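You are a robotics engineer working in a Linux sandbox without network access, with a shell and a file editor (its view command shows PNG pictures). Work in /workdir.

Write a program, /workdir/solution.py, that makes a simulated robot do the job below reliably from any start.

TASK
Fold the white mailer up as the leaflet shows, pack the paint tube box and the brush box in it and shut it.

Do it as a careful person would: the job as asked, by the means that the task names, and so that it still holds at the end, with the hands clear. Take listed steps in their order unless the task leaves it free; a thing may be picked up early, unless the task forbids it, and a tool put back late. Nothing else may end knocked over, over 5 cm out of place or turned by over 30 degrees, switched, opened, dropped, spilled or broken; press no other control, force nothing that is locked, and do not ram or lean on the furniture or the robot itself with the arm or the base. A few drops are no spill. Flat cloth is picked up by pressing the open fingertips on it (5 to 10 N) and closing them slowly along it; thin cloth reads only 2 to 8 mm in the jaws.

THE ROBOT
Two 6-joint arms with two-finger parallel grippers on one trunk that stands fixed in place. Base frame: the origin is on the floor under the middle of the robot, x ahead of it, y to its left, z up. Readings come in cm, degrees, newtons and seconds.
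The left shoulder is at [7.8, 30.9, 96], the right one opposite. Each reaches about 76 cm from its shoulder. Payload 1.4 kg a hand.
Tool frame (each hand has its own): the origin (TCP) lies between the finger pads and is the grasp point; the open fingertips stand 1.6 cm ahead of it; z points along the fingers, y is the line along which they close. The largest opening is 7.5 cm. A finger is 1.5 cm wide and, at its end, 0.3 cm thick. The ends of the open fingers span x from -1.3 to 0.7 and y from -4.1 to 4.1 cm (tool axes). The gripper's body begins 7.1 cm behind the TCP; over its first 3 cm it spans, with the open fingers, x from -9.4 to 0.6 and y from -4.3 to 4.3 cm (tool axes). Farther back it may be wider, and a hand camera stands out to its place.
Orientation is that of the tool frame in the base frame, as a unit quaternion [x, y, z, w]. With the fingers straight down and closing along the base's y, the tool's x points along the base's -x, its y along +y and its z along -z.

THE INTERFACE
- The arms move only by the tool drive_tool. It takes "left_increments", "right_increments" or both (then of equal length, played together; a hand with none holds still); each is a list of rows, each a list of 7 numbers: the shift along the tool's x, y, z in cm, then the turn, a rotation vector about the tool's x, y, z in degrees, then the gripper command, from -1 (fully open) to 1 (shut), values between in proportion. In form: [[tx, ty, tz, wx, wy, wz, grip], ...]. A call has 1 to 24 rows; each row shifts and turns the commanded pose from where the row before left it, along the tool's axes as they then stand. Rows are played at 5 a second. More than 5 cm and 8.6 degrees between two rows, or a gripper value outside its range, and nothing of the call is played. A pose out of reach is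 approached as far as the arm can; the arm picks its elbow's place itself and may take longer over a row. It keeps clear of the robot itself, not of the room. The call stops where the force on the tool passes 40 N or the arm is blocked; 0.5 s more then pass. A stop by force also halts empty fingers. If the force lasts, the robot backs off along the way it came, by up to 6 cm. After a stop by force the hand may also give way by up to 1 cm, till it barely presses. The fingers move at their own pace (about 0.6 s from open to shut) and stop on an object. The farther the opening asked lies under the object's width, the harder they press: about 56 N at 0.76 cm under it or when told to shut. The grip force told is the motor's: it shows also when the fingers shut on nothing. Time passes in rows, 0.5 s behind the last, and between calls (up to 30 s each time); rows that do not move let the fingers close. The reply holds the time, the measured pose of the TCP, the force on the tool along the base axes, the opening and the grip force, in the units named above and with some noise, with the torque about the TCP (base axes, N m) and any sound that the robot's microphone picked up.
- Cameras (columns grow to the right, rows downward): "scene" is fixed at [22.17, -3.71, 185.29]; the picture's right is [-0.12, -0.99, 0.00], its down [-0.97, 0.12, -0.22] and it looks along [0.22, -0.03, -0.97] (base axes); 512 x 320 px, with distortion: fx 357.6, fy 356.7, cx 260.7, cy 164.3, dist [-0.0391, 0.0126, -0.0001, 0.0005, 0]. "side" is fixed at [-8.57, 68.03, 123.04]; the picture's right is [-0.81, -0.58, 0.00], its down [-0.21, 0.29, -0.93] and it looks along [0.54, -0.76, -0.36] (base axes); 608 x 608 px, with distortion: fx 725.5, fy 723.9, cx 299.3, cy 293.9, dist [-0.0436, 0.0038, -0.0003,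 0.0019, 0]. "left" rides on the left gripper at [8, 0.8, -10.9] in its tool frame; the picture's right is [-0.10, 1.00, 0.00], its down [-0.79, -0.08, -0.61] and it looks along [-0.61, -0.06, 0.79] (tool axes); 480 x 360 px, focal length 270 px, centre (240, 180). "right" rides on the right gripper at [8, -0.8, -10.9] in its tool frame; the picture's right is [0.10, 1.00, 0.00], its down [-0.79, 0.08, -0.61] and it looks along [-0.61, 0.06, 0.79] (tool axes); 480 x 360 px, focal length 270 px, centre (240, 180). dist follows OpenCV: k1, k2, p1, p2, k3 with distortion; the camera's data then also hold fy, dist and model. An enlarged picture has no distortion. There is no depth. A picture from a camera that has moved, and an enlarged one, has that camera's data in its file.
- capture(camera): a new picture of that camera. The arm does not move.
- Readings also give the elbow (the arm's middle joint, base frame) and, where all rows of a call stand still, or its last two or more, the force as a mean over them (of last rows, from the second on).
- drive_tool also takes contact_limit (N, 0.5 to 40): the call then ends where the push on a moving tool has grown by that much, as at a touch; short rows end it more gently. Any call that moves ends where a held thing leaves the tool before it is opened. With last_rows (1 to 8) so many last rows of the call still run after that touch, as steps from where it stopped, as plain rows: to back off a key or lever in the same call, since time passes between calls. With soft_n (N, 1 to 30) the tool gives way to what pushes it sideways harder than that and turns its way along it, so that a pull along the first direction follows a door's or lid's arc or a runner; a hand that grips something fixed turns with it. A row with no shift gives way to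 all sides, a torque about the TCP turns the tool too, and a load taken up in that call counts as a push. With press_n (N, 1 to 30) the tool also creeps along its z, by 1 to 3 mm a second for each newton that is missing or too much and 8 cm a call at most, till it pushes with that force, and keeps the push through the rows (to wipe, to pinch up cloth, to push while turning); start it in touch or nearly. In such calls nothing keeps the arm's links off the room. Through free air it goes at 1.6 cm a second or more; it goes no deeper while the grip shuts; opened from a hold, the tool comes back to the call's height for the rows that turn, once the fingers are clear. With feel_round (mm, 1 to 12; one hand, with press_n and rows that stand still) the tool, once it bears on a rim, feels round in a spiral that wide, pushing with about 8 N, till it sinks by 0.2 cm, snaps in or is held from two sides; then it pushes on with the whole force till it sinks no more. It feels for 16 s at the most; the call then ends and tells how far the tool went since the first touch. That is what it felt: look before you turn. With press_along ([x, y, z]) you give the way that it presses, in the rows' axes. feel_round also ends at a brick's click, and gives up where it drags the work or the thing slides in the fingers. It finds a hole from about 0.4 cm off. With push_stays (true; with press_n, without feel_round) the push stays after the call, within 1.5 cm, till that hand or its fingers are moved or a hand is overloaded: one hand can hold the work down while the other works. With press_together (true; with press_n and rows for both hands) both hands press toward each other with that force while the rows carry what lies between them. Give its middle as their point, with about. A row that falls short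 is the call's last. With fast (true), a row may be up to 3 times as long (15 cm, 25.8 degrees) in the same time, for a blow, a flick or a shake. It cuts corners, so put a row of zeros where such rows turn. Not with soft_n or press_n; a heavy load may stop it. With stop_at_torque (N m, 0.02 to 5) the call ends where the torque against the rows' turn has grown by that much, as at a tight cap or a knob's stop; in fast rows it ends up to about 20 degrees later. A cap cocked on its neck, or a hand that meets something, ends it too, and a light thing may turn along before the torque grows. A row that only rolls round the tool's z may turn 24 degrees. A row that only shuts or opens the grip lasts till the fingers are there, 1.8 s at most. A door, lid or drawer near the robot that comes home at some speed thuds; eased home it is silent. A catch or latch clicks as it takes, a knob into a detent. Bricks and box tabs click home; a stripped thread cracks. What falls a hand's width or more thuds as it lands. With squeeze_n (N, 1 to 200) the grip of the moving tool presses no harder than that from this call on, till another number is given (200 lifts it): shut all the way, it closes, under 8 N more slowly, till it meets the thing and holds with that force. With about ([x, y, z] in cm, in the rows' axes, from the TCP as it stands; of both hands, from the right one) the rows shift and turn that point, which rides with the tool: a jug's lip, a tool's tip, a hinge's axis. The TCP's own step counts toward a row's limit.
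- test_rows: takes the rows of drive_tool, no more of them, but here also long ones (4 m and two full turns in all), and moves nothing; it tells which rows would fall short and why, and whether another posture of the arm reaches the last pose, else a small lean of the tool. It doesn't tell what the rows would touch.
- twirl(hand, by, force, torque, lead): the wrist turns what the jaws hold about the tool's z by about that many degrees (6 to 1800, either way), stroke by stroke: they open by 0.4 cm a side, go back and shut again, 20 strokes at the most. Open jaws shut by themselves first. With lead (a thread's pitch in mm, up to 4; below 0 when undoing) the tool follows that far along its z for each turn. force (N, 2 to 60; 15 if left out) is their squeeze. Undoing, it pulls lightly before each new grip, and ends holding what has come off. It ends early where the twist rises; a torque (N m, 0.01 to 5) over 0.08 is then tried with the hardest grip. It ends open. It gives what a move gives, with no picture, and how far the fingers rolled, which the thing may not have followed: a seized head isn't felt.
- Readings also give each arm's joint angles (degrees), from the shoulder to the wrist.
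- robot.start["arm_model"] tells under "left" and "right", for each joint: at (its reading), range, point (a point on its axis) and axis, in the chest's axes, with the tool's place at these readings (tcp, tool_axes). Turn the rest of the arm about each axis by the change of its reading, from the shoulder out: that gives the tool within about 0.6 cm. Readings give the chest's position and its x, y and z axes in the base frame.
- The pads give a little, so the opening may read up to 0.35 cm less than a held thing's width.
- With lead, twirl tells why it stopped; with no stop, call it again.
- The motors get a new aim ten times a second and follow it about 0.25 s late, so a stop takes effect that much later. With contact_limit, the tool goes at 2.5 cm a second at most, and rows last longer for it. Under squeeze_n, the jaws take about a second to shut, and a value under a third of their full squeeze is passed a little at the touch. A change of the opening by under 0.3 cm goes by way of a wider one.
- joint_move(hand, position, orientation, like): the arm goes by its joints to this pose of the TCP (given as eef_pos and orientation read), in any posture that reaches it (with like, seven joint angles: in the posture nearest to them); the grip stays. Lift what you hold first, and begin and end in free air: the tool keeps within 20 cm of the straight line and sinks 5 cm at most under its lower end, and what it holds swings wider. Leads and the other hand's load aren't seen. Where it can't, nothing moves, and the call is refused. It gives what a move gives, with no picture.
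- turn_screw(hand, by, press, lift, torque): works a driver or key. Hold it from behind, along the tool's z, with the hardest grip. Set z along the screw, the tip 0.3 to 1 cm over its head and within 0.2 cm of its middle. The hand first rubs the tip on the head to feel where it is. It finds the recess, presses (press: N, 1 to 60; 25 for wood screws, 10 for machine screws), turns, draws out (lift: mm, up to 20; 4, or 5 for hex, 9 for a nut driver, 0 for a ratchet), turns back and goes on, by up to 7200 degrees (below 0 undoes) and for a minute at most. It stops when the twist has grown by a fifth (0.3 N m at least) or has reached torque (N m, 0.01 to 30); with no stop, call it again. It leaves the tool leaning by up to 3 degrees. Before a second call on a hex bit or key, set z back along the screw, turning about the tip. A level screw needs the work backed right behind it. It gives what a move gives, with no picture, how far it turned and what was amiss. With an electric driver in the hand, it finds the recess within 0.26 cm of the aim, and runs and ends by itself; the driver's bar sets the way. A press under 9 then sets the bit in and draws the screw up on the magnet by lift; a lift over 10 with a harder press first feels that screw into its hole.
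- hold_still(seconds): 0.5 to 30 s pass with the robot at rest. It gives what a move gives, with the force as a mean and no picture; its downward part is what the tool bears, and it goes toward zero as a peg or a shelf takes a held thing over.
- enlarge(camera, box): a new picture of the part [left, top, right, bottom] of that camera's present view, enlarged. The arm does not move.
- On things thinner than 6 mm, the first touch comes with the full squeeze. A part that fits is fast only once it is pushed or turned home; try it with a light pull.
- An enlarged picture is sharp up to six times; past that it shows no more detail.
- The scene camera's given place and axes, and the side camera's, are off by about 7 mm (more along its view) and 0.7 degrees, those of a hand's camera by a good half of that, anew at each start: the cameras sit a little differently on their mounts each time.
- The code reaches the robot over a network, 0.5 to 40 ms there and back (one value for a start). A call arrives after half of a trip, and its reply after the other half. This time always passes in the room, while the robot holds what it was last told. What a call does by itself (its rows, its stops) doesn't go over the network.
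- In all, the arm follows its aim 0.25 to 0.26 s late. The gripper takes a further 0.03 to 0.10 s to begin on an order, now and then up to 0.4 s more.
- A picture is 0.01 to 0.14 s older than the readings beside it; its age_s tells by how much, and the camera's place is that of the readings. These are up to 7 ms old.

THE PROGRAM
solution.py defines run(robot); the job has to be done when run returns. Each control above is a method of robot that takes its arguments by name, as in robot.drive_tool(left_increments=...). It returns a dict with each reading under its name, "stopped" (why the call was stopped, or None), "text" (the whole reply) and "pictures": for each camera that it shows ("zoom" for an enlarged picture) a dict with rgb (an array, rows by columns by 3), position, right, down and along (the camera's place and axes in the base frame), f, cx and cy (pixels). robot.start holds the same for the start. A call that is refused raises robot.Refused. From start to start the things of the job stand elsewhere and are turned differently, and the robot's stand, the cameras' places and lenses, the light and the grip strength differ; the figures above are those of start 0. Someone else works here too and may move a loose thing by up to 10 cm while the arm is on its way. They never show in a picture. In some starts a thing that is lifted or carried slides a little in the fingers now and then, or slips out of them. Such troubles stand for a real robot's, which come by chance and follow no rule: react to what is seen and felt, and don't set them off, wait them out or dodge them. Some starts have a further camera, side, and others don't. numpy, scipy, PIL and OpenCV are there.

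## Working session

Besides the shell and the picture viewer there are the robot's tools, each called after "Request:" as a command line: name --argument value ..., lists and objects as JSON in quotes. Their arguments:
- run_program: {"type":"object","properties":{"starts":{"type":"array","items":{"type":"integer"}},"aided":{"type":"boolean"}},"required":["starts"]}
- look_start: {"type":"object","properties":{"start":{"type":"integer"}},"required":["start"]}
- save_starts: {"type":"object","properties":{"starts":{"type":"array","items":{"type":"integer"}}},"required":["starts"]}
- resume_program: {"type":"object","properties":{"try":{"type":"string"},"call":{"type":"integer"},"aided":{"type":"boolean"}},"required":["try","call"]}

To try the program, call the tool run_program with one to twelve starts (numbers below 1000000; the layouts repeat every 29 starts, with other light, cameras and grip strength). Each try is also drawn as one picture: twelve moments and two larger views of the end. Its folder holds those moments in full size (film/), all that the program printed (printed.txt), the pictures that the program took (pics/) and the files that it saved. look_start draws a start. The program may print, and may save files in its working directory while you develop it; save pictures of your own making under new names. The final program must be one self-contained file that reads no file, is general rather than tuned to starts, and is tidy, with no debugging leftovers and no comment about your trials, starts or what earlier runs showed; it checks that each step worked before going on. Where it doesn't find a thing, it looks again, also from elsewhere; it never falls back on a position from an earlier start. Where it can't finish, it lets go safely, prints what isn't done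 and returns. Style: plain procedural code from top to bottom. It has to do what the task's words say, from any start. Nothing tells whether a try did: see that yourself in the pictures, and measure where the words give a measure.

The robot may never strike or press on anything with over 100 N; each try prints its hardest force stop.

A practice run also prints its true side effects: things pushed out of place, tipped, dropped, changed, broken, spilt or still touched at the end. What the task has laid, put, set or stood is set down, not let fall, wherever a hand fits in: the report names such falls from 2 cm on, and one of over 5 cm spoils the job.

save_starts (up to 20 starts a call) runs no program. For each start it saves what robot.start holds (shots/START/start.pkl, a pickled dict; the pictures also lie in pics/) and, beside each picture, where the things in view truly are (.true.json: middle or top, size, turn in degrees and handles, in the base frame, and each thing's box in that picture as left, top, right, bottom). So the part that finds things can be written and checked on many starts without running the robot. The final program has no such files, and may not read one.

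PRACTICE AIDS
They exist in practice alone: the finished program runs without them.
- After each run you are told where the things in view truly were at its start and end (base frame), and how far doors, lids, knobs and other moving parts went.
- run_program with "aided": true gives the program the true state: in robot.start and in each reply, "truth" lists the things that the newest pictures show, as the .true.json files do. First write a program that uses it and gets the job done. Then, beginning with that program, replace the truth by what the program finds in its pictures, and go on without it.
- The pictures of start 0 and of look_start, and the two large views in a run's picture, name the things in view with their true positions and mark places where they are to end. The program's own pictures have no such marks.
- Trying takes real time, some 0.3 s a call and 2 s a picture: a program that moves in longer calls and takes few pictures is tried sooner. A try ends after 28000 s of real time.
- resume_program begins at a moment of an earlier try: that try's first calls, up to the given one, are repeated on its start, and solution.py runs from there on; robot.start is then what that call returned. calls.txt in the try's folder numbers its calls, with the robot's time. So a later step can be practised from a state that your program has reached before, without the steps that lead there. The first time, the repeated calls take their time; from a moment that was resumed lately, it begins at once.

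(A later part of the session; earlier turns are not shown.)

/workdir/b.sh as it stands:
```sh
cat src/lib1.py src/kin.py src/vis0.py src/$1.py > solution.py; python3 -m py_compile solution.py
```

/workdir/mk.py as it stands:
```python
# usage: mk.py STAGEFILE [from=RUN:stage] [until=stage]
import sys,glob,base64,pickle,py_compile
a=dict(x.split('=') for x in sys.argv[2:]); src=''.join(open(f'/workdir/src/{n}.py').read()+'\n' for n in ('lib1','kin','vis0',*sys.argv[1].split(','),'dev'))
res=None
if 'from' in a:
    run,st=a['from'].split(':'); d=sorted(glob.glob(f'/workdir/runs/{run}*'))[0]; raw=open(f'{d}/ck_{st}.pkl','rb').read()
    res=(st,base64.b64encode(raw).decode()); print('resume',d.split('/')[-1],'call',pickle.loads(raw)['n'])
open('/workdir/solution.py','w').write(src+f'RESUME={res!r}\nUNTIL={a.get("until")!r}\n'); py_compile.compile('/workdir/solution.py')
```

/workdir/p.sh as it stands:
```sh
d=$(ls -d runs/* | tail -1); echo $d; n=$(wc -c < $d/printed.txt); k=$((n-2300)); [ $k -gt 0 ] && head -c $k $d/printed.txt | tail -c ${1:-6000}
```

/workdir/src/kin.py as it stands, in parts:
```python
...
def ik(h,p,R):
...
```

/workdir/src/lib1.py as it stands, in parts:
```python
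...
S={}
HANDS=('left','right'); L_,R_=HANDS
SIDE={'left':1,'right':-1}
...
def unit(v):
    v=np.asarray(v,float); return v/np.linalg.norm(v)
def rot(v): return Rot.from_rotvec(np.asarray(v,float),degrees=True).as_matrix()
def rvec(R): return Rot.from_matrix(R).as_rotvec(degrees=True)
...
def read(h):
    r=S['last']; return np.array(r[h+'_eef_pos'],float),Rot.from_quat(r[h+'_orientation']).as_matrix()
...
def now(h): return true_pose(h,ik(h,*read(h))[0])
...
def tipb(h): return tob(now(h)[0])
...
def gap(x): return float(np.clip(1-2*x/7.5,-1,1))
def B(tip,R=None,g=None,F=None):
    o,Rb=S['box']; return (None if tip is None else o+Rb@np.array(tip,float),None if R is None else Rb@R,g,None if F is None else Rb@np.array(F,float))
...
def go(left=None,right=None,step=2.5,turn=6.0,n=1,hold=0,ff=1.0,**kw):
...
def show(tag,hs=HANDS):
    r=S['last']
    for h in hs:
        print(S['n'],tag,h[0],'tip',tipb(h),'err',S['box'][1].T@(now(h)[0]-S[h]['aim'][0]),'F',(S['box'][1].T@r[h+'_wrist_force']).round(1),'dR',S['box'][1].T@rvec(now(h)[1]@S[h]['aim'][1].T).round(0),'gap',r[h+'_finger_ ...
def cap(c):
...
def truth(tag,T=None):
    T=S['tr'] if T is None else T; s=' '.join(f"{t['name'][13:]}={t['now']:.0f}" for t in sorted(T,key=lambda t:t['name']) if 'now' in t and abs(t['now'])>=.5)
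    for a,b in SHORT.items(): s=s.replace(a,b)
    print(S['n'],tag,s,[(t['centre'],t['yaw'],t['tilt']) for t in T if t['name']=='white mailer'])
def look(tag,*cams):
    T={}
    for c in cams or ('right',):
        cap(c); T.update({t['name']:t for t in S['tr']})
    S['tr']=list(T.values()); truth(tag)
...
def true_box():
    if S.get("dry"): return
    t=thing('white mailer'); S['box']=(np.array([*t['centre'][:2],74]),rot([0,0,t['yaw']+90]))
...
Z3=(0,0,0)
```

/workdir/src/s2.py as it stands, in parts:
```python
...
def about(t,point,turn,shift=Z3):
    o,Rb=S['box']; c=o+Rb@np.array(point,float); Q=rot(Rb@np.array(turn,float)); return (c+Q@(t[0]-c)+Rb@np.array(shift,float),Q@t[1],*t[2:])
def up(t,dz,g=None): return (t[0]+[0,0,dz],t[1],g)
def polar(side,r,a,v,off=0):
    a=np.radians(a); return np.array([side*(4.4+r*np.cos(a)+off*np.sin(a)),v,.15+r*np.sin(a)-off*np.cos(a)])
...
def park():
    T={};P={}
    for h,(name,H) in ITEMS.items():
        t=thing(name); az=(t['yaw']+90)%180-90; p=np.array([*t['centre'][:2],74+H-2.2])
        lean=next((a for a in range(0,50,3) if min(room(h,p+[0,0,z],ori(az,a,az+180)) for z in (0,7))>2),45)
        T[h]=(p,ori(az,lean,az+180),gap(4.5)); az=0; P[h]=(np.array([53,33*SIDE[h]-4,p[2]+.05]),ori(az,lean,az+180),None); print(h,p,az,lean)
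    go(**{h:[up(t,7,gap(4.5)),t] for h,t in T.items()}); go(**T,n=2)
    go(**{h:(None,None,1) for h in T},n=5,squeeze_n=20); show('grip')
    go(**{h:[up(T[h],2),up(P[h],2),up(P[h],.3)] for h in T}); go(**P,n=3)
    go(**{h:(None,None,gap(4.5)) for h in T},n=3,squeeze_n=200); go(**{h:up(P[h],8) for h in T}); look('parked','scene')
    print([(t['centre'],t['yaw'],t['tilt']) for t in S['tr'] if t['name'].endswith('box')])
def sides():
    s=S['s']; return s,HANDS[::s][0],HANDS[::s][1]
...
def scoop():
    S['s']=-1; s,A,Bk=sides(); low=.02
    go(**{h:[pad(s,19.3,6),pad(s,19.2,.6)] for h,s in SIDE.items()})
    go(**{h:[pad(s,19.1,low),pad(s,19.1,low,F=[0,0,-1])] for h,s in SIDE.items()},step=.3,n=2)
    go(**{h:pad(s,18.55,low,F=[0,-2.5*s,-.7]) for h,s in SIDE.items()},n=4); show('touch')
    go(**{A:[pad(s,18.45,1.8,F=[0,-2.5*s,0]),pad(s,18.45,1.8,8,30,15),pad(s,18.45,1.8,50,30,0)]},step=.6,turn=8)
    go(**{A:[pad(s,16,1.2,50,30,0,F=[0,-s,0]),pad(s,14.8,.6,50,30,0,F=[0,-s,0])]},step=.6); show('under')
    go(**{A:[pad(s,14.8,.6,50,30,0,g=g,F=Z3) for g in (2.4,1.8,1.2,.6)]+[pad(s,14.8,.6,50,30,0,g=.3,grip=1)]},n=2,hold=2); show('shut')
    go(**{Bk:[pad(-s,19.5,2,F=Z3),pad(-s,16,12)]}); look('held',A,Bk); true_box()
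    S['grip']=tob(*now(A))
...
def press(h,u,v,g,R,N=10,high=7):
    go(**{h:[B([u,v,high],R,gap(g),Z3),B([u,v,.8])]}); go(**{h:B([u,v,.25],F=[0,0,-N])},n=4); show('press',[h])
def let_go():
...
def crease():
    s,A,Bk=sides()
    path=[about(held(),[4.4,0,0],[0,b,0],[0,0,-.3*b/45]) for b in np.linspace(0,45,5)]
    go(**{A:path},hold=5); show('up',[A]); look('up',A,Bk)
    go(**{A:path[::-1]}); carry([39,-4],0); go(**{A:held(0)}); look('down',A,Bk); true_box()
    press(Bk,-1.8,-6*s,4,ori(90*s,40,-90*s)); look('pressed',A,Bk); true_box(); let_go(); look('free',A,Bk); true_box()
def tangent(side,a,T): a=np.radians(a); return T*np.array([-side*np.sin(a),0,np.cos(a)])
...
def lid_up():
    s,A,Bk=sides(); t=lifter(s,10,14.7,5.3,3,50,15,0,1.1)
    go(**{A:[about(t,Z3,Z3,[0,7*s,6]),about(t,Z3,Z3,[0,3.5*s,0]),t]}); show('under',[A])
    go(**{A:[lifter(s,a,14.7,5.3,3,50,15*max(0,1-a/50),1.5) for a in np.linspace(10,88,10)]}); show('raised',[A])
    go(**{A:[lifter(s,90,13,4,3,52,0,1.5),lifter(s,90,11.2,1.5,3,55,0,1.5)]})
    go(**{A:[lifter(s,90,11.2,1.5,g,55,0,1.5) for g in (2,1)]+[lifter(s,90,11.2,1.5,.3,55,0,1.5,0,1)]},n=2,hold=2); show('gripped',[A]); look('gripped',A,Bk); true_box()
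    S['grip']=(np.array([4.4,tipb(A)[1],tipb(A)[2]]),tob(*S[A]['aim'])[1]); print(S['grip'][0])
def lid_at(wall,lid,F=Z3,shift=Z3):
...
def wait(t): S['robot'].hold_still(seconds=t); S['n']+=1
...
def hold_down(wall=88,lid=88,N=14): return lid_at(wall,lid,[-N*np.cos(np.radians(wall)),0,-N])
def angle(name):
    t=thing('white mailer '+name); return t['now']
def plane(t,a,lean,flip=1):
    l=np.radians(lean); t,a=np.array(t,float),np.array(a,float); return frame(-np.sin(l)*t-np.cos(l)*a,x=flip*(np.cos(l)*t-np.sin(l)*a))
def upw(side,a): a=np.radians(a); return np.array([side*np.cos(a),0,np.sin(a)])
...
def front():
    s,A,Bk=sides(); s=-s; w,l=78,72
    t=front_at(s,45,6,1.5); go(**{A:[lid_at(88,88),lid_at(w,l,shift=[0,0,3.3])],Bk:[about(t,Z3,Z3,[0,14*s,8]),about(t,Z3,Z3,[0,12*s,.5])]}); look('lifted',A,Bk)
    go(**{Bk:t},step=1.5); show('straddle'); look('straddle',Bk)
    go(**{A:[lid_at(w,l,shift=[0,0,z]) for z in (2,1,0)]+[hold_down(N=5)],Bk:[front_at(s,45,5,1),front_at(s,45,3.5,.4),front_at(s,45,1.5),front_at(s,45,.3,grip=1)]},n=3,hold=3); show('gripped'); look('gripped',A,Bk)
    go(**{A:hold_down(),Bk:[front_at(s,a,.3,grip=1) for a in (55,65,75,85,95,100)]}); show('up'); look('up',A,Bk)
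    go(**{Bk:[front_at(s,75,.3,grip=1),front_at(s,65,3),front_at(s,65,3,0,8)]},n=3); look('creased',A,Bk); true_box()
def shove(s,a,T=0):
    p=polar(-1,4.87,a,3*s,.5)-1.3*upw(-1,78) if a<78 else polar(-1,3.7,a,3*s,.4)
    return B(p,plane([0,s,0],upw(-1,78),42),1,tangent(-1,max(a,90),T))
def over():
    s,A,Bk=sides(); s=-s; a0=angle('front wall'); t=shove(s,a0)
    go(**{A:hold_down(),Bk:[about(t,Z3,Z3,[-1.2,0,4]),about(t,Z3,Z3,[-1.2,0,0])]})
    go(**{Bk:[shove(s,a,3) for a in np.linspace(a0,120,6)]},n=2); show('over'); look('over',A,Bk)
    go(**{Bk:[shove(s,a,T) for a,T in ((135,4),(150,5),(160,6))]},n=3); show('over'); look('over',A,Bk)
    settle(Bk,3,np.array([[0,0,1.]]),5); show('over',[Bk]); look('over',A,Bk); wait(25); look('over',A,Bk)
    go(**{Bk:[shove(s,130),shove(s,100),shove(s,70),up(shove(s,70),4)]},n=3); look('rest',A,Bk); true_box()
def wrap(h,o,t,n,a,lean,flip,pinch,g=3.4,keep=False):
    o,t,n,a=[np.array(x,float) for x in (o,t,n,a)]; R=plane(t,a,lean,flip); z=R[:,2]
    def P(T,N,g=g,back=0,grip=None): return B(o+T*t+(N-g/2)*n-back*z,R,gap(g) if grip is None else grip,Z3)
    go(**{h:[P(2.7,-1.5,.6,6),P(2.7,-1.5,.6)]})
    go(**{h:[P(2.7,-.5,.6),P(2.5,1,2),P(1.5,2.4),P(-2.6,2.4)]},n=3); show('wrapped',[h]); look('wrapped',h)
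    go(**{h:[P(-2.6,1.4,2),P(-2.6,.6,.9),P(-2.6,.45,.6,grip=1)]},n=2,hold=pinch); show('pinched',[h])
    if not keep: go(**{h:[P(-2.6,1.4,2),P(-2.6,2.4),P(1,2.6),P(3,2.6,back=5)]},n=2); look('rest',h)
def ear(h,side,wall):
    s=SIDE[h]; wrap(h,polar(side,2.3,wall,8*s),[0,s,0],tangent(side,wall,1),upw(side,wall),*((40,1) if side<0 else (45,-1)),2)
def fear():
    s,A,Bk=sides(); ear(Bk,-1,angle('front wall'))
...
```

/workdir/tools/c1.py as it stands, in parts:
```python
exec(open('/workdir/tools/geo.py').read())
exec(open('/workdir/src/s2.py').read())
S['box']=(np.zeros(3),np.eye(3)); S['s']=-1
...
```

View /workdir/v/a.png

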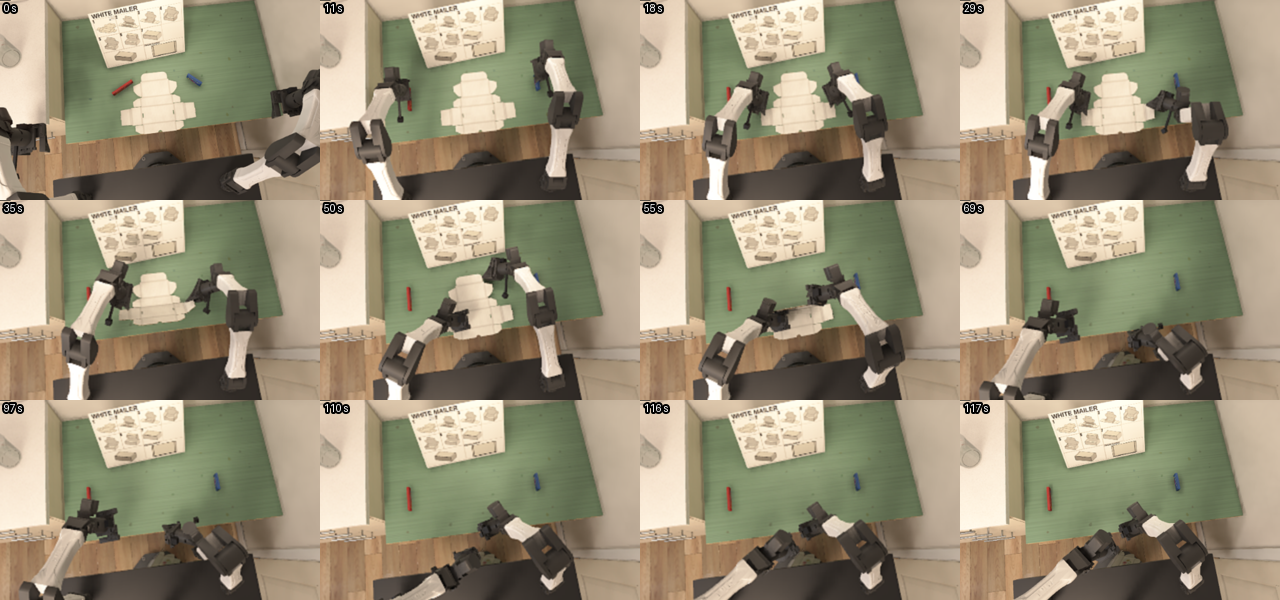

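```bash
cd /workdir && python3 - <<'E'
s=open('src/s2.py').read()
s=s.replace("    S['grip']=(np.array([4.4,","    assert S['last'][A+'_finger_gap']>.1\n    S['grip']=(np.array([4.4,")
s=s.replace("; print(h,p,az,lean)","").replace("; show('grip')","").replace("; show('touch')","").replace("    print([(t['centre'],t['yaw'],t['tilt']) for t in S['tr'] if t['name'].endswith('box')])\n","")
open('src/s2.py','w').write(s)
s=open('src/lib1.py').read()
s=s.replace("for t in sorted(T,key=lambda t:t['name']) if 'now' in t and abs(t['now'])>=.5)","for t in sorted(T,key=lambda t:t['name']) if 'now' in t and abs(t['now'])>=2.5)")
s=s.replace("print(S['n'],tag,s,[(t['centre'],t['yaw'],t['tilt']) for t in T if t['name']=='white mailer'])","print(S['n'],tag,s,*['@%s %s %s y%d t%d'%(*t['centre'],t['yaw']+90,t['tilt']) for t in T if t['name']=='white mailer'])")
s=s.replace("""'F',(S['box'][1].T@r[h+'_wrist_force']).round(1),'dR',S['box'][1].T@rvec(now(h)[1]@S[h]['aim'][1].T).round(0),'gap',r[h+'_finger_gap'],r[h+'_grip_force'],'m%.0f'%ik(h,*read(h))[1])""","""'F',(S['box'][1].T@r[h+'_wrist_force']).round().astype(int),'g',r[h+'_finger_gap'])""")
open('src/lib1.py','w').write(s)
E
python3 mk.py s2
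```

```text
(no output)
```

Request:
run_program --starts '[0]' --aided true

```text
start 0: the program ran to its end; ended at 204 s after 127 calls; force stops 0; side effects: mailer lid is still touched; mailer flap is still touched; picture: runs/034_start0/film.png
truly, at the start (base frame, cm): white mailer middle [41.1, -4.9, 74.1], turned -91.0 degrees; paint tube box middle [55.9, -25.3, 76.0], turned -133.0 degrees; white mailer inside top [41.5, -4.9, 74.3], turned -91.0 degrees; brush box middle [56.6, 11.4, 75.5], turned -61.0 degrees; white mailer right inner wall middle [40.9, -21.2, 74.1], turned to 0.0 degrees (shut 90.0, open 0.0); white mailer left inner wall middle [41.3, 11.4, 74.1], turned to -0.0 degrees (shut 90.0, open 0.0); white mailer left wall top middle [41.2, 8.7, 74.1], turned to -0.0 degrees (shut 90.0, open 0.0); white mailer right wall top middle [40.9, -18.5, 74.1], turned to -0.0 degrees (shut 90.0, open 0.0)
truly, at the end (base frame, cm): white mailer middle [41.4, -4.0, 74.2], turned -103.0 degrees; paint tube box middle [53.4, -36.6, 76.0], turned -180.0 degrees; white mailer inside top [41.8, -4.1, 74.3], turned -103.0 degrees; brush box middle [53.5, 28.2, 75.5], turned -1.0 degrees; white mailer tuck flap middle [46.7, -5.4, 89.6], turned to -0.3 degrees (shut 90.0, open 0.0); white mailer lid middle [46.5, -5.3, 83.2], turned to 5.8 degrees (shut 90.0, open 0.0); white mailer left lid wing middle [48.5, 3.4, 83.3], turned to 0.8 degrees (shut 90.0, open 0.0); white mailer right lid wing middle [44.4, -13.9, 83.3], turned to 0.2 degrees (shut 90.0, open 0.0); white mailer left back ear middle [46.5, 3.9, 76.6], turned to 58.2 degrees (shut 90.0, open 0.0); white mailer left front ear middle [38.6, 6.6, 76.4],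 turned to 23.4 degrees (shut 90.0, open 0.0); white mailer left outer wall middle [43.9, 6.5, 74.3], turned to 3.7 degrees (shut 90.0, open 0.0); white mailer left wall top middle [44.5, 9.1, 74.7], turned to 33.5 degrees (shut 90.0, open 0.0); white mailer back wall middle [46.0, -5.2, 76.6], turned to 81.9 degrees (shut 90.0, open 0.0); white mailer left inner wall middle [45.0, 11.2, 76.3], turned to -0.7 degrees (shut 90.0, open 0.0); white mailer front wall middle [35.7, -2.7, 76.1], turned to 53.0 degrees (shut 90.0, open 0.0); white mailer right back ear middle [44.0, -14.8, 76.4], turned to -10.1 degrees (shut 90.0, open 0.0)
truly, parts that move: white mailer right inner wall turns from 90 (shut) to 0 (open) degrees: 0 at the start, -3 to 3 on the way, 1.1 at the end; white mailer left inner wall turns from 90 (shut) to 0 (open) degrees: -0 at the start, -0.7 to 4.3 on the way, -0.7 at the end; white mailer left wall top turns from 90 (shut) to 0 (open) degrees: -0 at the start, -0 to 33.5 on the way, 33.5 at the end; white mailer right wall top turns from 90 (shut) to 0 (open) degrees: -0 at the start, -0 to 34.2 on the way, 15.5 at the end; white mailer left lid wing turns from 90 (shut) to 0 (open) degrees: 0 at the start, 0 to 1 on the way, 0.8 at the end; white mailer left back ear turns from 90 (shut) to 0 (open) degrees: 0 at the start, -16.2 to 86.5 on the way, 58.2 at the end; white mailer right lid wing turns from 90 (shut) to 0 (open) degrees: 0 at the start, 0 to 0.2 on the way, 0.2 at the end; white mailer right back ear turns from 90 (shut) to 0 (open) degrees: 0 at the start, -22.9 to 0.1 on the way, -10.1 at the end
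ack=99 front=86 Lbe=-10 Lout=3 lid=2 Rbe=-10 @41.9 -3.7 75.2 y-11 t14
74 creased back=86 front=42 Lbe=-10 lid=3 Rbe=-10 @41.7 -3.6 74.2 y-11 t1
== front at call 74, t=118
76 over l tip [-4.2  3.2  3.1] err [-1.3  0.2 -0.4] F [-6  1  3] g 0.01
76 over r tip [ 4.7 -2.1 11.2] err [-0.1 -0.3 -0.4] F [ 1 -1 12] g 0.24
78 over back=87 front=95 Lbe=-10 Rbe=-10 @41.8 -3.6 74.2 y-11 t0
79 over l tip [-4.4  3.3  0.6] err [-3.3  0.3 -1.2] F [-7  1  8] g 0.01
79 over r tip [ 4.7 -2.1 11.2] err [-0.1 -0.3 -0.4] F [ 0  0 14] g 0.24
81 over back=87 front=108 Lbe=-10 Rbe=-10 @41.8 -3.6 74.1 y-12 t0
84 over l tip [-4.2  3.3  0.7] err [-3.1  0.3 -1. ] F [-7  1  4] g 0.01
86 over back=88 front=108 Lbe=-10 Rbe=-10 @41.8 -3.6 74.1 y-12 t0
89 over back=88 front=106 Lbe=-10 Rbe=-10 @42.0 -3.6 74.1 y-12 t0
92 rest back=88 front=63 Lbe=-10 Rbe=-10 @42.0 -3.6 74.2 y-12 t0
== over at call 92, t=157
94 wrapped l tip [-5.8  8.7  1.2] err [-0.9  3.3 -1.4] F [-9 13 17] g 3.37
95 wrapped back=97 front=76 Lbe=-10 Lfe=45 Rbe=-10 @42.1 -3.6 74.7 y-12 t7
96 pinched l tip [-5.6  6.   1.6] err [-0.3  0.6 -0.7] F [0 0 0] g 0.0
98 rest back=91 front=63 Lbe=-10 Lfe=24 Rbe=-10 @42.4 -3.6 74.2 y-13 t0
== fear at call 98, t=167
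101 wrapped l tip [3.6 7.6 3.5] err [-0.1  2.2  1.1] F [-2  9  5] g 3.37
102 wrapped back=86 front=63 Lbe=86 Lfe=24 Rbe=-10 @42.4 -3.9 74.3 y-14 t3
103 pinched l tip [5.5 7.4 2.9] err [1.2 2.  0.5] F [-1  5  1] g 0.01
105 rest back=87 front=62 Lbe=58 Lfe=24 lid=-4 Rbe=-10 @41.6 -3.9 74.2 y-12 t0
== bear at call 105, t=184
108 lifted back=80 Lbe=58 Lfe=24 Rbe=-10 @41.5 -3.3 76.4 y-13 t4
112 under back=84 front=62 Lbe=58 Lfe=24 Lin=4 Lout=6 Ltop=5 lid=4 Rbe=-10 @41.4 -4.1 74.2 y-13 t0
113 raised l tip [0.1 8.7 8.5] err [ 0.1 -0.1  0. ] F [-2  0  0] g 0.0
115 raised back=82 front=53 Lbe=58 Lfe=23 Lout=4 Ltop=34 lid=6 Rbe=-10 @41.4 -4.1 74.2 y-13 t0
116 over l tip [-1.2  7.7  3.8] err [-1.2  0.4 -1.1] F [0 0 1] g 4.81
118 over back=82 front=53 Lbe=58 Lfe=23 Lout=4 Ltop=34 lid=6 Rbe=-10 @41.4 -4.1 74.2 y-13 t0
119 down l tip [-0.6  7.5  1.5] err [-0.6  0.3 -0.5] F [-2  1  1] g 3.98
121 down back=82 front=53 Lbe=58 Lfe=23 Lout=4 Ltop=34 lid=6 Rbe=-10 @41.4 -4.1 74.2 y-13 t0
122 pinched l tip [0.1 8.1 1.8] err [ 0.1  0.1 -0. ] F [0 1 0] g 0.0
124 pinched back=82 front=53 Lbe=58 Lfe=23 Lout=4 Ltop=34 lid=6 Rbe=-10 @41.4 -4.1 74.2 y-13 t0
== side1 at call 124, t=202
127 free back=82 front=53 Lbe=58 Lfe=23 Lout=4 Ltop=34 lid=6 Rbe=-10 @41.4 -4.0 74.2 y-13 t0
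== test at call 127, t=204
```

```bash
cd /workdir && sh p.sh 3500
```

```text
runs/034_start0
== start at call 0, t=0
8 parked  @41.1 -4.9 74.1 y-1 t0
== park at call 8, t=15
13 under l tip [ 1.5 16.9  0.2] err [-0.1 -0.3 -0.1] F [-1  2  0] g 3.01
13 under r tip [  2.6 -14.2   1.6] err [ 0.5 -0.6  0. ] F [ 0 -1  2] g 3.05
14 shut l tip [ 1.6 16.4  0.2] err [-0.1 -0.9 -0. ] F [-1  1  1] g 3.0
14 shut r tip [  2.4 -14.3   1. ] err [0.3 0.1 0.5] F [-1  0  2] g 0.26
17 held Rin=-3 Rout=8 Rtop=34 @40.4 -5.7 74.2 y-2 t0
== scoop at call 17, t=31
18 up r tip [  4.8 -13.4   2.1] err [0.5 0.1 0.9] F [-2 -1  4] g 0.25
20 up back=31 Rin=-3 Rout=8 Rtop=31 @41.8 -5.9 77.9 y0 t41
24 down back=12 Rin=-3 Rout=10 Rtop=31 @39.0 -4.1 74.2 y0 t0
26 press l tip [-1.9  6.3  0.3] err [-0.1  0.3  0.1] F [-1  2 13] g 4.0
28 pressed back=12 Rin=-2 Rout=10 Rtop=31 @39.0 -4.1 74.1 y0 t0
32 free back=12 Rtop=16 @39.0 -4.1 74.1 y0 t0
== crease at call 32, t=46
33 under r tip [20.2 -5.7  1.8] err [ 0.9 -1.4  0.3] F [0 0 0] g 3.02
34 raised r tip [ 3.3 -5.6 14.5] err [-0.3 -0.3 -0.4] F [2 0 0] g 3.07
36 gripped r tip [ 4.6 -1.7 11.5] err [ 0.2 -0.2  0.2] F [ 0 -1  0] g 0.23
38 gripped back=89 @39.1 -4.1 74.2 y1 t0
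[ 4.4 -1.8 11.5]
== lid_up at call 38, t=58
45 fold back=138 Rbe=-4 Rtop=16 @39.6 -3.8 74.2 y1 t0
48 fold r tip [-3.6 -1.7  7.3] err [0.9 0.1 1.1] F [-5 -1 15] g 0.2
50 fold back=142 lid=-6 Rbe=-12 Rtop=16 @39.9 -3.7 74.1 y1 t0
53 fold back=146 lid=-10 Rbe=-23 Rtop=16 @40.0 -3.6 74.1 y1 t0
57 lifted back=83 Lbe=-10 Rbe=-10 Rtop=16 @38.8 -4.2 75.0 y0 t6
60 station back=85 Lbe=-10 Rbe=-10 Rtop=16 @42.2 -3.7 74.2 y-11 t1
60 station r tip [ 5.2 -2.1 11.1] err [-0.5 -0.3 -0.4] F [-1 -2 15] g 0.24
== zfold at call 60, t=103
63 lifted back=79 Lbe=-10 Rbe=-10 @41.6 -3.4 78.0 y-12 t7
64 straddle l tip [-5.5  3.   3.2] err [ 0.  -0.  -0.2] F [ 0  0 -1] g 6.02
64 straddle r tip [ 7.5 -1.8 14.3] err [ 0.1 -0.  -0.1] F [-2  0  0] g 0.24
65 straddle back=79 Lbe=-10 Rbe=-10 @41.6 -3.4 78.0 y-12 t7
66 gripped l tip [-5.7  3.   3.3] err [ 0.8 -0.   1. ] F [0 0 2] g 0.23
66 gripped r tip [ 4.6 -2.  11.5] err [-0.2 -0.2 -0.1] F [2 0 4] g 0.24
68 gripped back=100 front=27 Lbe=-10 Lout=3 Rbe=-10 @41.8 -3.7 75.3 y-12 t15
69 up l tip [-4.3  3.1  3.3] err [-0.4  0.1  0.2] F [-4  1  3] g 0.21
69 up r tip [ 4.5 -2.2 11.1] err [-0.3 -0.4 -0.4] F [ 0 -1 14] g 0.24
71 up back=99 front=86 Lbe=-10 Lout=3 lid=2 Rbe=-10 @41.9 -3.7 75.2 y-11 t14
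74 creased back=86 front=42 Lbe=-10 lid=3 Rbe=-10 @41.7 -3.6 74.2 y-11 t1
== front at call 74, t=118
76 over l tip [-4.2  3.2  3.1
```

```bash
cd /workdir && python3 - <<'E'
s=open('src/s2.py').read()
i=s.index("def shove("); j=s.index("def wrap(")
s=s[:i]+'''def shove(s,a,T=0):
    p=polar(-1,4.87,a,3*s,.5)-1.1*upw(-1,78) if a<78 else polar(-1,3.9,a,3*s,.4)
    return B(p,plane([0,s,0],upw(-1,78),32),1,tangent(-1,max(a-8,85),T))
def over():
    s,A,Bk=sides(); s=-s; a=angle('front wall'); t=shove(s,a); T=4
    go(**{A:hold_down(),Bk:[about(t,Z3,Z3,[-1.2,0,4]),about(t,Z3,Z3,[-1.2,0,0])]})
    go(**{Bk:[shove(s,a,3) for a in np.linspace(a,90,4)]},n=2); aim=90
    for k in range(12):
        p=tipb(Bk); a=np.degrees(np.arctan2(p[2]-.15,-4.4-p[0]))%360+6; T=np.clip(T+.1*(aim-a),2,12); print('(%.0f r%.1f T%.0f)'%(a,np.hypot(p[2]-.15,p[0]+4.4),T),end='')
        if a>148: break
        aim=min(a+15,153); go(**{Bk:shove(s,aim,T)},n=2)
    show('over',[Bk]); look('over',A,Bk); wait(25); look('over',A,Bk)
    go(**{Bk:[shove(s,130,3),shove(s,100,1),shove(s,70),up(shove(s,70),4)]},n=3); look('rest',A,Bk); true_box()
'''+s[j:]
s=s.replace("pinch,g=3.4,keep","pinch,g=4.2,keep").replace("polar(side,2.3,wall,8*s)","polar(side,2.5 if side>0 else 2.7,wall,8*s)")
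s=s.replace("P(2.5,1,2),P(1.5,2.4)","P(2.5,1,2.4),P(1.5,2.4)").replace("[P(-2.6,1.4,2),P(-2.6,.6,.9)","[P(-2.6,1.4,2.4),P(-2.6,.6,.9)").replace("P(3,2.6,back=5)]},n=2); look('rest',h)","P(3,2.6,back=5)]},n=2); look('rest',*HANDS); true_box()")
s=s.replace("; show('under')\n","\n").replace("; show('shut')","").replace("show('up',[A]); look('up',A,Bk)","").replace("; show('press',[h])","").replace("; show('under',[A])","").replace("; show('raised',[A])","").replace("; print(S['grip'][0])","").replace("show('straddle'); look('straddle',Bk)","").replace("show('gripped'); look('gripped',A,Bk)","").replace("show('up'); look('up',A,Bk)","look('up',A,Bk)")
open('src/s2.py','w').write(s)
E
python3 mk.py s2; python3 tools/dry.py 0 | tail -12 | cut -c1-150
```

```text
== start
== park
== scoop
  !! crease:5 hh 12.0 f-1_0/f+1_0 body 12.2 table 0.0 reach (36, 'right', 2, [-5.0, 38.0, 139.0, -37.0, 45.0, 25.0])
  !! crease:5 hh 13.5 f-1_0/f+1_0 body 12.1 table 0.4 reach (37, 'right', 2, [-15.0, 38.0, 133.0, -23.0, 39.0, 12.0])
== creaseTraceback (most recent call last):
  File "/workdir/tools/dry.py", line 33, in <module>
    G['run'](Fake(int(sys.argv[1]) if sys.argv[1:] else 0))
    ~~~~~~~~^^^^^^^^^^^^^^^^^^^^^^^^^^^^^^^^^^^^^^^^^^^^^^^
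  File "<string>", line 456, in run
  File "<string>", line 373, in lid_up
AssertionError
```

Request:
run_program --starts '[0]' --aided true

```text
start 0: the program ran to its end; ended at 210 s after 127 calls; force stops 0; side effects: mailer lid is still touched; mailer flap is still touched; picture: runs/035_start0/film.png
truly, at the start (base frame, cm): white mailer middle [41.1, -4.9, 74.1], turned -91.0 degrees; paint tube box middle [55.9, -25.3, 76.0], turned -133.0 degrees; white mailer inside top [41.5, -4.9, 74.3], turned -91.0 degrees; brush box middle [56.6, 11.4, 75.5], turned -61.0 degrees; white mailer right inner wall middle [40.9, -21.2, 74.1], turned to 0.0 degrees (shut 90.0, open 0.0); white mailer left inner wall middle [41.3, 11.4, 74.1], turned to -0.0 degrees (shut 90.0, open 0.0); white mailer left wall top middle [41.2, 8.7, 74.1], turned to -0.0 degrees (shut 90.0, open 0.0); white mailer right wall top middle [40.9, -18.5, 74.1], turned to -0.0 degrees (shut 90.0, open 0.0)
truly, at the end (base frame, cm): white mailer middle [40.6, -4.4, 74.2], turned -99.0 degrees; paint tube box middle [53.5, -36.2, 76.0], turned -180.0 degrees; white mailer inside top [41.0, -4.5, 74.3], turned -99.0 degrees; brush box middle [53.4, 28.3, 75.5], turned 0.0 degrees; white mailer lid middle [45.6, -5.2, 83.3], turned to 2.5 degrees (shut 90.0, open 0.0); white mailer tuck flap middle [46.0, -5.3, 89.6], turned to -0.5 degrees (shut 90.0, open 0.0); white mailer left lid wing middle [47.0, 3.6, 83.3], turned to 1.1 degrees (shut 90.0, open 0.0); white mailer right lid wing middle [44.2, -14.0, 83.3], turned to 1.1 degrees (shut 90.0, open 0.0); white mailer left back ear middle [44.7, 3.3, 76.6], turned to 80.9 degrees (shut 90.0, open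 0.0); white mailer left front ear middle [37.8, 6.0, 76.5], turned to 1.3 degrees (shut 90.0, open 0.0); white mailer left outer wall middle [42.3, 6.3, 74.2], turned to 0.8 degrees (shut 90.0, open 0.0); white mailer back wall middle [45.2, -5.1, 76.6], turned to 85.1 degrees (shut 90.0, open 0.0); white mailer left wall top middle [42.7, 9.0, 74.5], turned to 33.9 degrees (shut 90.0, open 0.0); white mailer left inner wall middle [43.1, 11.2, 76.0], turned to -0.3 degrees (shut 90.0, open 0.0); white mailer front wall middle [36.2, -3.7, 76.7], turned to 88.5 degrees (shut 90.0, open 0.0); white mailer right back ear middle [43.9, -14.9, 76.4], turned to -9.8 degrees (shut 90.0, open 0.0)
truly, parts that move: white mailer right inner wall turns from 90 (shut) to 0 (open) degrees: 0 at the start, 0 to 23.1 on the way, 9.9 at the end; white mailer left inner wall turns from 90 (shut) to 0 (open) degrees: -0 at the start, -0.4 to 7.9 on the way, -0.3 at the end; white mailer left wall top turns from 90 (shut) to 0 (open) degrees: -0 at the start, -0.1 to 33.9 on the way, 33.9 at the end; white mailer right wall top turns from 90 (shut) to 0 (open) degrees: -0 at the start, -0 to 14.4 on the way, 3 at the end; white mailer left lid wing turns from 90 (shut) to 0 (open) degrees: 0 at the start, -2.6 to 1.1 on the way, 1.1 at the end; white mailer left back ear turns from 90 (shut) to 0 (open) degrees: 0 at the start, -22.2 to 172.1 on the way, 80.9 at the end; white mailer right lid wing turns from 90 (shut) to 0 (open) degrees: 0 at the start, 0 to 1.3 on the way, 1.1 at the end; white mailer right back ear turns from 90 (shut) to 0 (open) degrees: 0 at the start, -22.2 to 0.1 on the way, -9.8 at the end
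46 Lbe=-22 lid=-10 Rbe=-22 Rtop=3 @39.6 -3.8 74.1 y1 t0
55 lifted back=82 Lbe=-10 Rbe=-10 Rtop=3 @38.4 -4.3 75.0 y0 t7
58 station back=85 Lbe=-10 Rbe=-10 Rtop=3 @41.9 -3.9 74.2 y-9 t0
58 station r tip [ 5.4 -2.  11. ] err [-0.5 -0.4 -0.4] F [ 0 -1 13] g 0.2
== zfold at call 58, t=104
61 lifted back=79 Lbe=-10 Rbe=-10 @41.1 -3.9 77.9 y-8 t7
66 up back=99 front=85 Lbe=-10 Lout=3 lid=4 Rbe=-10 @41.3 -4.1 75.4 y-9 t16
69 creased back=84 front=41 Lbe=-10 lid=5 Rbe=-10 @41.1 -4.0 74.3 y-9 t2
== front at call 69, t=119
(92 r4.0 T4)(100 r3.7 T5)(112 r3.6 T5)(123 r3.6 T5)(136 r3.5 T5)(141 r3.4 T6)(143 r3.4 T7)(144 r3.4 T8)(146 r3.4 T9)(147 r3.4 T10)(147 r3.4 T10)(149 r3.4 T11)82 over l tip [-1.7  3.3  2.2] err [-0.6  0.3 -0.1] F [-7  1 13] g 0.0
84 over back=87 front=146 Lbe=-10 Lfe=-20 Rbe=-10 @41.2 -4.0 74.1 y-9 t0
87 over back=88 front=148 Lbe=-10 Lfe=-28 Rbe=-10 @41.2 -4.0 74.1 y-9 t0
90 rest back=88 front=89 Lbe=-10 Lfe=-13 Rbe=-10 Rfe=-13 @41.2 -4.0 74.2 y-9 t0
== over at call 90, t=162
92 wrapped l tip [-6.3  8.3  1.9] err [-2.2  2.9 -1. ] F [-4  6  3] g 4.18
93 wrapped back=89 front=102 Lbe=-10 Lfe=16 Rbe=-10 @41.3 -4.2 74.2 y-9 t0
94 pinched l tip [-4.8  5.6  2.5] err [-0.4  0.2 -0.3] F [0 0 0] g 0.0
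97 rest back=90 front=89 Lbe=-10 Rbe=-10 @41.6 -4.1 74.2 y-10 t0
== fear at call 97, t=172
100 wrapped l tip [4.1 5.8 2.4] err [-0.1  0.4 -0.3] F [ 0  2 -1] g 4.17
101 wrapped back=85 front=89 Lbe=140 Rbe=-10 @41.4 -4.1 74.2 y-9 t0
102 pinched l tip [3.9 5.7 2.3] err [-0.4  0.3 -0.4] F [-1  1  0] g 0.52
105 rest back=86 front=88 Lbe=94 Rbe=-10 @41.4 -4.1 74.2 y-9 t0
== bear at call 105, t=189
108 lifted back=80 front=88 Lbe=94 Rbe=-10 @40.6 -4.1 76.6 y-9 t4
112 under back=85 front=88 Lbe=94 Lin=8 Lout=4 Ltop=9 Rbe=-10 @40.6 -4.4 74.2 y-9 t0
113 raised l tip [0.  8.7 8.6] err [ 0.  -0.1  0.2] F [0 1 0] g 0.0
115 raised back=85 front=88 Lbe=94 Ltop=34 lid=2 Rbe=-10 @40.6 -4.4 74.2 y-9 t1
116 over l tip [-1.   7.8  3.8] err [-1.   0.6 -1.1] F [0 1 1] g 4.79
118 over back=85 front=88 Lbe=94 Ltop=34 lid=2 Rbe=-10 @40.6 -4.4 74.2 y-9 t1
119 down l tip [-0.5  7.5  1.6] err [-0.5  0.3 -0.4] F [-1  1  0] g 4.0
121 down back=85 front=88 Lbe=94 Ltop=34 lid=2 Rbe=-10 @40.6 -4.4 74.2 y-9 t1
122 pinched l tip [-0.   8.   1.8] err [-0.  0. -0.] F [-1  0  0] g 0.02
124 pinched back=85 front=88 Lbe=81 Ltop=34 lid=2 Rbe=-10 @40.6 -4.4 74.2 y-9 t1
== side1 at call 124, t=208
127 free back=85 front=88 Lbe=81 Ltop=34 lid=2 Rbe=-10 @40.6 -4.4 74.2 y-9 t1
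== test at call 127, t=210
```

```bash
cd /workdir && sh p.sh 900
```

```text
runs/035_start0
all 0, t=0
8 parked  @41.1 -4.9 74.1 y-1 t0
== park at call 8, t=15
17 held Rin=21 Rout=3 Rtop=14 @40.2 -5.1 74.2 y-2 t0
== scoop at call 17, t=32
22 down back=12 Rin=23 Rout=3 Rtop=13 @39.0 -4.1 74.2 y0 t0
26 pressed back=12 Rin=23 Rout=3 Rtop=13 @38.9 -4.1 74.1 y0 t0
30 free back=12 Rin=10 Rtop=3 @38.9 -4.1 74.1 y0 t0
== crease at call 30, t=47
34 gripped r tip [ 4.6 -1.6 11.4] err [ 0.2 -0.1  0.1] F [0 0 0] g 0.22
36 gripped back=89 @38.9 -4.1 74.2 y0 t0
== lid_up at call 36, t=58
43 fold back=138 Rbe=-4 Rin=10 Rtop=3 @39.5 -3.9 74.1 y1 t0
46 fold r tip [-3.7 -1.6  7.2] err [0.8 0.  1.2] F [-4 -2 16] g 0.22
48 fold back=142 lid=-6 Rbe=-12 Rin=10 Rtop=3 @39.6 -3.8 74.1 y1 t0
51 fold back=146 Lbe=-22 lid=-10 Rbe=-22 Rtop=3 @39.6 -3.8 74.1 y1 t0
55 lifted back=82 Lbe=-10 Rbe=-10 Rtop=3 @38.4 -4.3 75.0 y0 t7
58 station back=85 Lbe=-10 Rbe=-10 Rtop=3 @41.9 -3.9 74.2 y-9 t0
58 station r tip
```

```bash
cd /workdir && python3 - <<'E'
s=open('src/s2.py').read()
i=s.index("def wrap("); j=s.index("def fear(")
s=s[:i]+'''def wrap(h,o,t,n,a,lean,flip,pinch,push=1.5,g=4.4,keep=False):
    o,t,n,a=[np.array(x,float) for x in (o,t,n,a)]; R=plane(t,a,lean,flip); z=R[:,2]
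    def P(T,N,g=g,back=0,grip=None,f=0): return B(o+T*t+(N-g/2)*n-back*z,R,gap(g) if grip is None else grip,f*unit(T*n-N*t))
    go(**{h:[P(3.3,-1.8,.6,6),P(3.3,-1.8,.6)]})
    go(**{h:[P(3.3,0,.6,f=push),P(3,1.4,2.6,f=push),P(2.1,2.5,f=push),P(.6,2.9,f=push),P(-1.2,2.6,f=push),P(-2.6,2.2,f=push)]},n=2); show('wrapped',[h]); look('wrapped',h)
    go(**{h:[P(-2.6,1.4,2.4),P(-2.6,.6,.9),P(-2.6,.45,.6,grip=1)]},n=2,hold=pinch); show('pinched',[h])
    if not keep: go(**{h:[P(-2.6,1.4,2.4),P(-2.6,2.4),P(1,2.6),P(3,2.6,back=5)]},n=2); look('rest',*HANDS); true_box()
def ear(h,side,wall):
    s=SIDE[h]; wrap(h,polar(side,2.5 if side>0 else 2.4,wall,8*s),[0,s,0],tangent(side,wall,1),upw(side,wall),*((48,1) if side<0 else (45,-1)),2)
'''+s[j:]
s=s.replace("    assert S['last'][A+'_finger_gap']>.1\n","    assert S['last'][A+'_finger_gap']>.1 or S.get('dry')\n")
open('src/s2.py','w').write(s)
E
python3 mk.py s2; python3 tools/dry.py 0 | grep -v '^==' | cut -c1-150;  python3 mk.py s2
```

```text
  !! crease:5 hh 12.0 f-1_0/f+1_0 body 12.2 table 0.0 reach (36, 'right', 2, [-5.0, 38.0, 139.0, -37.0, 45.0, 25.0])
  !! crease:5 hh 13.5 f-1_0/f+1_0 body 12.1 table 0.4 reach (37, 'right', 2, [-15.0, 38.0, 133.0, -23.0, 39.0, 12.0])
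```

Request:
run_program --starts '[0]' --aided true

```text
start 0: the program ran to its end; ended at 210 s after 128 calls; force stops 0; side effects: mailer lid is still touched; mailer flap is still touched; picture: runs/036_start0/film.png
truly, at the start (base frame, cm): white mailer middle [41.1, -4.9, 74.1], turned -91.0 degrees; paint tube box middle [55.9, -25.3, 76.0], turned -133.0 degrees; white mailer inside top [41.5, -4.9, 74.3], turned -91.0 degrees; brush box middle [56.6, 11.4, 75.5], turned -61.0 degrees; white mailer right inner wall middle [40.9, -21.2, 74.1], turned to 0.0 degrees (shut 90.0, open 0.0); white mailer left inner wall middle [41.3, 11.4, 74.1], turned to -0.0 degrees (shut 90.0, open 0.0); white mailer left wall top middle [41.2, 8.7, 74.1], turned to -0.0 degrees (shut 90.0, open 0.0); white mailer right wall top middle [40.9, -18.5, 74.1], turned to -0.0 degrees (shut 90.0, open 0.0)
truly, at the end (base frame, cm): white mailer middle [41.1, -5.4, 74.2], turned -96.0 degrees; paint tube box middle [53.0, -36.6, 76.0], turned 180.0 degrees; white mailer inside top [41.5, -5.5, 74.3], turned -96.0 degrees; brush box middle [53.0, 28.7, 75.5], turned 0.0 degrees; white mailer lid middle [46.2, -6.0, 83.3], turned to 2.7 degrees (shut 90.0, open 0.0); white mailer tuck flap middle [46.6, -6.0, 89.6], turned to -0.4 degrees (shut 90.0, open 0.0); white mailer left lid wing middle [47.2, 2.9, 83.3], turned to 0.7 degrees (shut 90.0, open 0.0); white mailer right lid wing middle [45.3, -14.8, 83.3], turned to 1.1 degrees (shut 90.0, open 0.0); white mailer left front ear middle [37.7, 4.8, 76.5], turned to 6.7 degrees (shut 90.0, open 0.0); white mailer left back ear middle [44.7, 2.1, 76.6], turned to 93.2 degrees (shut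 90.0, open 0.0); white mailer left outer wall middle [42.3, 5.3, 74.2], turned to 0.8 degrees (shut 90.0, open 0.0); white mailer back wall middle [45.8, -5.9, 76.6], turned to 84.7 degrees (shut 90.0, open 0.0); white mailer left wall top middle [42.6, 8.0, 74.5], turned to 34.1 degrees (shut 90.0, open 0.0); white mailer left inner wall middle [42.8, 10.2, 76.0], turned to -0.4 degrees (shut 90.0, open 0.0); white mailer front wall middle [36.5, -4.9, 76.6], turned to 82.1 degrees (shut 90.0, open 0.0); white mailer right back ear middle [45.0, -15.7, 76.4], turned to -8.7 degrees (shut 90.0, open 0.0)
truly, parts that move: white mailer right inner wall turns from 90 (shut) to 0 (open) degrees: 0 at the start, 0 to 23.8 on the way, 10.6 at the end; white mailer left inner wall turns from 90 (shut) to 0 (open) degrees: -0 at the start, -0.4 to 8.1 on the way, -0.4 at the end; white mailer left wall top turns from 90 (shut) to 0 (open) degrees: -0 at the start, -0 to 34.1 on the way, 34.1 at the end; white mailer right wall top turns from 90 (shut) to 0 (open) degrees: -0 at the start, -0 to 16 on the way, 4.2 at the end; white mailer left lid wing turns from 90 (shut) to 0 (open) degrees: 0 at the start, -2.4 to 0.8 on the way, 0.7 at the end; white mailer left back ear turns from 90 (shut) to 0 (open) degrees: 0 at the start, -8.8 to 172.1 on the way, 93.2 at the end; white mailer right lid wing turns from 90 (shut) to 0 (open) degrees: 0 at the start, 0 to 1.4 on the way, 1.1 at the end; white mailer right back ear turns from 90 (shut) to 0 (open) degrees: 0 at the start, -20.7 to 0.2 on the way, -8.7 at the end
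ted back=82 Lbe=-9 Rbe=-9 Rtop=4 @38.6 -4.3 75.0 y0 t7
58 station back=84 Lbe=-9 lid=3 Rbe=-9 Rin=11 Rtop=4 @42.0 -4.0 74.2 y-9 t1
58 station r tip [ 5.4 -1.9 11. ] err [-0.3 -0.4 -0.4] F [ 0 -1 13] g 0.19
== zfold at call 58, t=103
61 lifted back=79 Lbe=-9 Rbe=-9 @41.2 -3.9 78.0 y-8 t7
66 up back=101 front=83 Lbe=-9 Lout=3 lid=4 Rbe=-9 @41.4 -4.2 75.5 y-8 t19
69 creased back=84 front=41 Lbe=-9 lid=5 Rbe=-9 @41.1 -4.2 74.3 y-8 t2
== front at call 69, t=118
(92 r4.1 T4)(101 r3.7 T4)(111 r3.7 T5)(123 r3.6 T5)(135 r3.6 T5)(140 r3.5 T7)(142 r3.4 T8)(144 r3.4 T8)(146 r3.4 T9)(146 r3.4 T10)(146 r3.4 T11)(147 r3.4 T11)83 over l tip [-1.7  3.2  2.2] err [-0.6  0.2 -0.1] F [-5  1 12] g 0.0
85 over back=88 front=147 Lbe=-9 Lfe=-22 Rbe=-9 @41.1 -4.2 74.1 y-7 t0
88 over back=89 front=149 Lbe=-9 Lfe=-30 Rbe=-9 @41.2 -4.3 74.1 y-8 t0
91 rest back=89 front=89 Lbe=-9 Lfe=-14 Rbe=-9 Rfe=-14 @41.2 -4.3 74.1 y-8 t0
== over at call 91, t=163
93 wrapped l tip [-6.7  6.1  1.5] err [-2.3  0.7 -1.1] F [-3  0  0] g 4.37
94 wrapped back=91 front=102 Lbe=-9 Lfe=12 Rbe=-9 @41.7 -5.1 74.2 y-6 t0
95 pinched l tip [-4.9  5.4  2.1] err [-0.6  0.  -0.5] F [1 0 1] g 0.0
98 rest back=94 front=89 Lbe=-9 Lfe=6 lid=-4 Rbe=-9 @42.0 -4.9 74.1 y-8 t0
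== fear at call 98, t=173
101 wrapped l tip [4.8 5.8 2.8] err [0.3 0.4 0.2] F [-3  5  1] g 4.37
102 wrapped back=83 front=89 Lbe=147 Lfe=6 Rbe=-9 @41.8 -5.0 74.2 y-7 t1
103 pinched l tip [4.1 5.8 2.8] err [-0.3  0.4  0.1] F [0 3 3] g 0.49
106 rest back=86 front=89 Lbe=94 Lfe=6 Rbe=-9 @41.8 -5.0 74.2 y-7 t0
== bear at call 106, t=190
109 lifted back=80 front=89 Lbe=94 Lfe=6 Rbe=-9 @41.1 -5.0 76.5 y-6 t4
113 under back=84 front=87 Lbe=94 Lfe=6 Lin=8 Lout=4 Ltop=9 lid=3 Rbe=-9 @41.1 -5.4 74.2 y-6 t0
114 raised l tip [-0.1  8.7  8.4] err [-0.1 -0.1 -0.1] F [-1  1  0] g 0.01
116 raised back=85 front=82 Lbe=94 Lfe=7 Ltop=34 lid=3 Rbe=-9 @41.1 -5.4 74.2 y-6 t1
117 over l tip [-1.2  7.9  3.7] err [-1.2  0.6 -1.1] F [0 0 1] g 4.81
119 over back=85 front=82 Lbe=94 Lfe=7 Ltop=34 lid=3 Rbe=-9 @41.1 -5.4 74.2 y-6 t1
120 down l tip [-0.6  7.4  1.5] err [-0.6  0.2 -0.5] F [-1  1  1] g 4.01
122 down back=85 front=82 Lbe=94 Lfe=7 Ltop=34 lid=3 Rbe=-9 @41.1 -5.4 74.2 y-6 t1
123 pinched l tip [-0.   8.   1.7] err [-0.   0.  -0.1] F [ 0 -1  0] g 0.0
125 pinched back=85 front=82 Lbe=93 Lfe=7 Ltop=34 lid=3 Rbe=-9 @41.1 -5.4 74.2 y-6 t1
== side1 at call 125, t=208
128 free back=85 front=82 Lbe=93 Lfe=7 Ltop=34 lid=3 Rbe=-9 @41.1 -5.4 74.2 y-6 t1
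== test at call 128, t=210
```

```bash
cd /workdir && python3 - <<'E'
s=open('src/s2.py').read()
i=s.index("def wrap("); j=s.index("def fear(")
s=s[:i]+'''def wrap(h,o,t,n,a,lean,flip,pinch,push=1.5,lead=0,low=0,g=4.4,keep=False):
    o,t,n,a=[np.array(x,float) for x in (o,t,n,a)]; R=plane(t,a,lean,flip); z=R[:,2]
    def P(T,N,g=g,back=0,grip=None,f=0,k=0): return B(o+T*t+(N-g/2)*n-back*z-k*low*a,rot(np.cross(n,a)*lead*k)@R,gap(g) if grip is None else grip,f*unit(T*n-N*t))
    go(**{h:[P(3.3,-2,0,6,k=1),P(3.3,-2,0,k=1)]})
    go(**{h:[P(3.3,-.3,0,f=push,k=1),P(3.1,1.2,0,f=push,k=1),P(2.2,2.4,0,f=push,k=1),P(1.3,2.9,2,f=push,k=.3),P(.9,2.9,f=push),P(-1.2,2.6,f=push),P(-2.6,2.2,f=push)]},n=2); show('wrapped',[h]); look('wrapped',h)
    go(**{h:[P(-2.6,1.4,2.4),P(-2.6,.6,.9),P(-2.6,.45,.6,grip=1)]},n=2,hold=pinch); show('pinched',[h])
    if not keep: go(**{h:[P(-2.6,1.4,2.4),P(-2.6,2.4),P(1,2.6),P(3,2.6,back=5)]},n=2); look('rest',*HANDS); true_box()
def ear(h,side,wall):
    s=SIDE[h]; wrap(h,polar(side,2.5,wall,8*s),[0,s,0],tangent(side,wall,1),upw(side,wall),*((48,1,2,1.5,20,1) if side<0 else (45,-1,2)))
'''+s[j:]
s=s.replace("if a>148: break","if a>143: break")
open('src/s2.py','w').write(s)
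E
python3 mk.py s2; python3 tools/dry.py 0 | grep -v '^==' | cut -c1-150; python3 -c "
exec(open('tools/geo.py').read()); exec(open('src/s2.py').read())
n=np.array([1.,0,0]);a=np.array([0,0,1.]); print(rot(np.cross(n,a)*20)@plane([0,1,0],a,48)[:,2]*10)"
```

```text
  !! crease:5 hh 12.0 f-1_0/f+1_0 body 12.2 table 0.0 reach (36, 'right', 2, [-5.0, 38.0, 139.0, -37.0, 45.0, 25.0])
  !! crease:5 hh 13.5 f-1_0/f+1_0 body 12.1 table 0.4 reach (37, 'right', 2, [-15.0, 38.0, 133.0, -23.0, 39.0, 12.0])
  !! fear:1 hh 7.1 body/body body 3.6 table 1.2 reach (1, 'left', 9, [24.0, 50.0, 155.0, -87.0, 54.0, -78.0])
[ 2.3 -7.4 -6.3]
```

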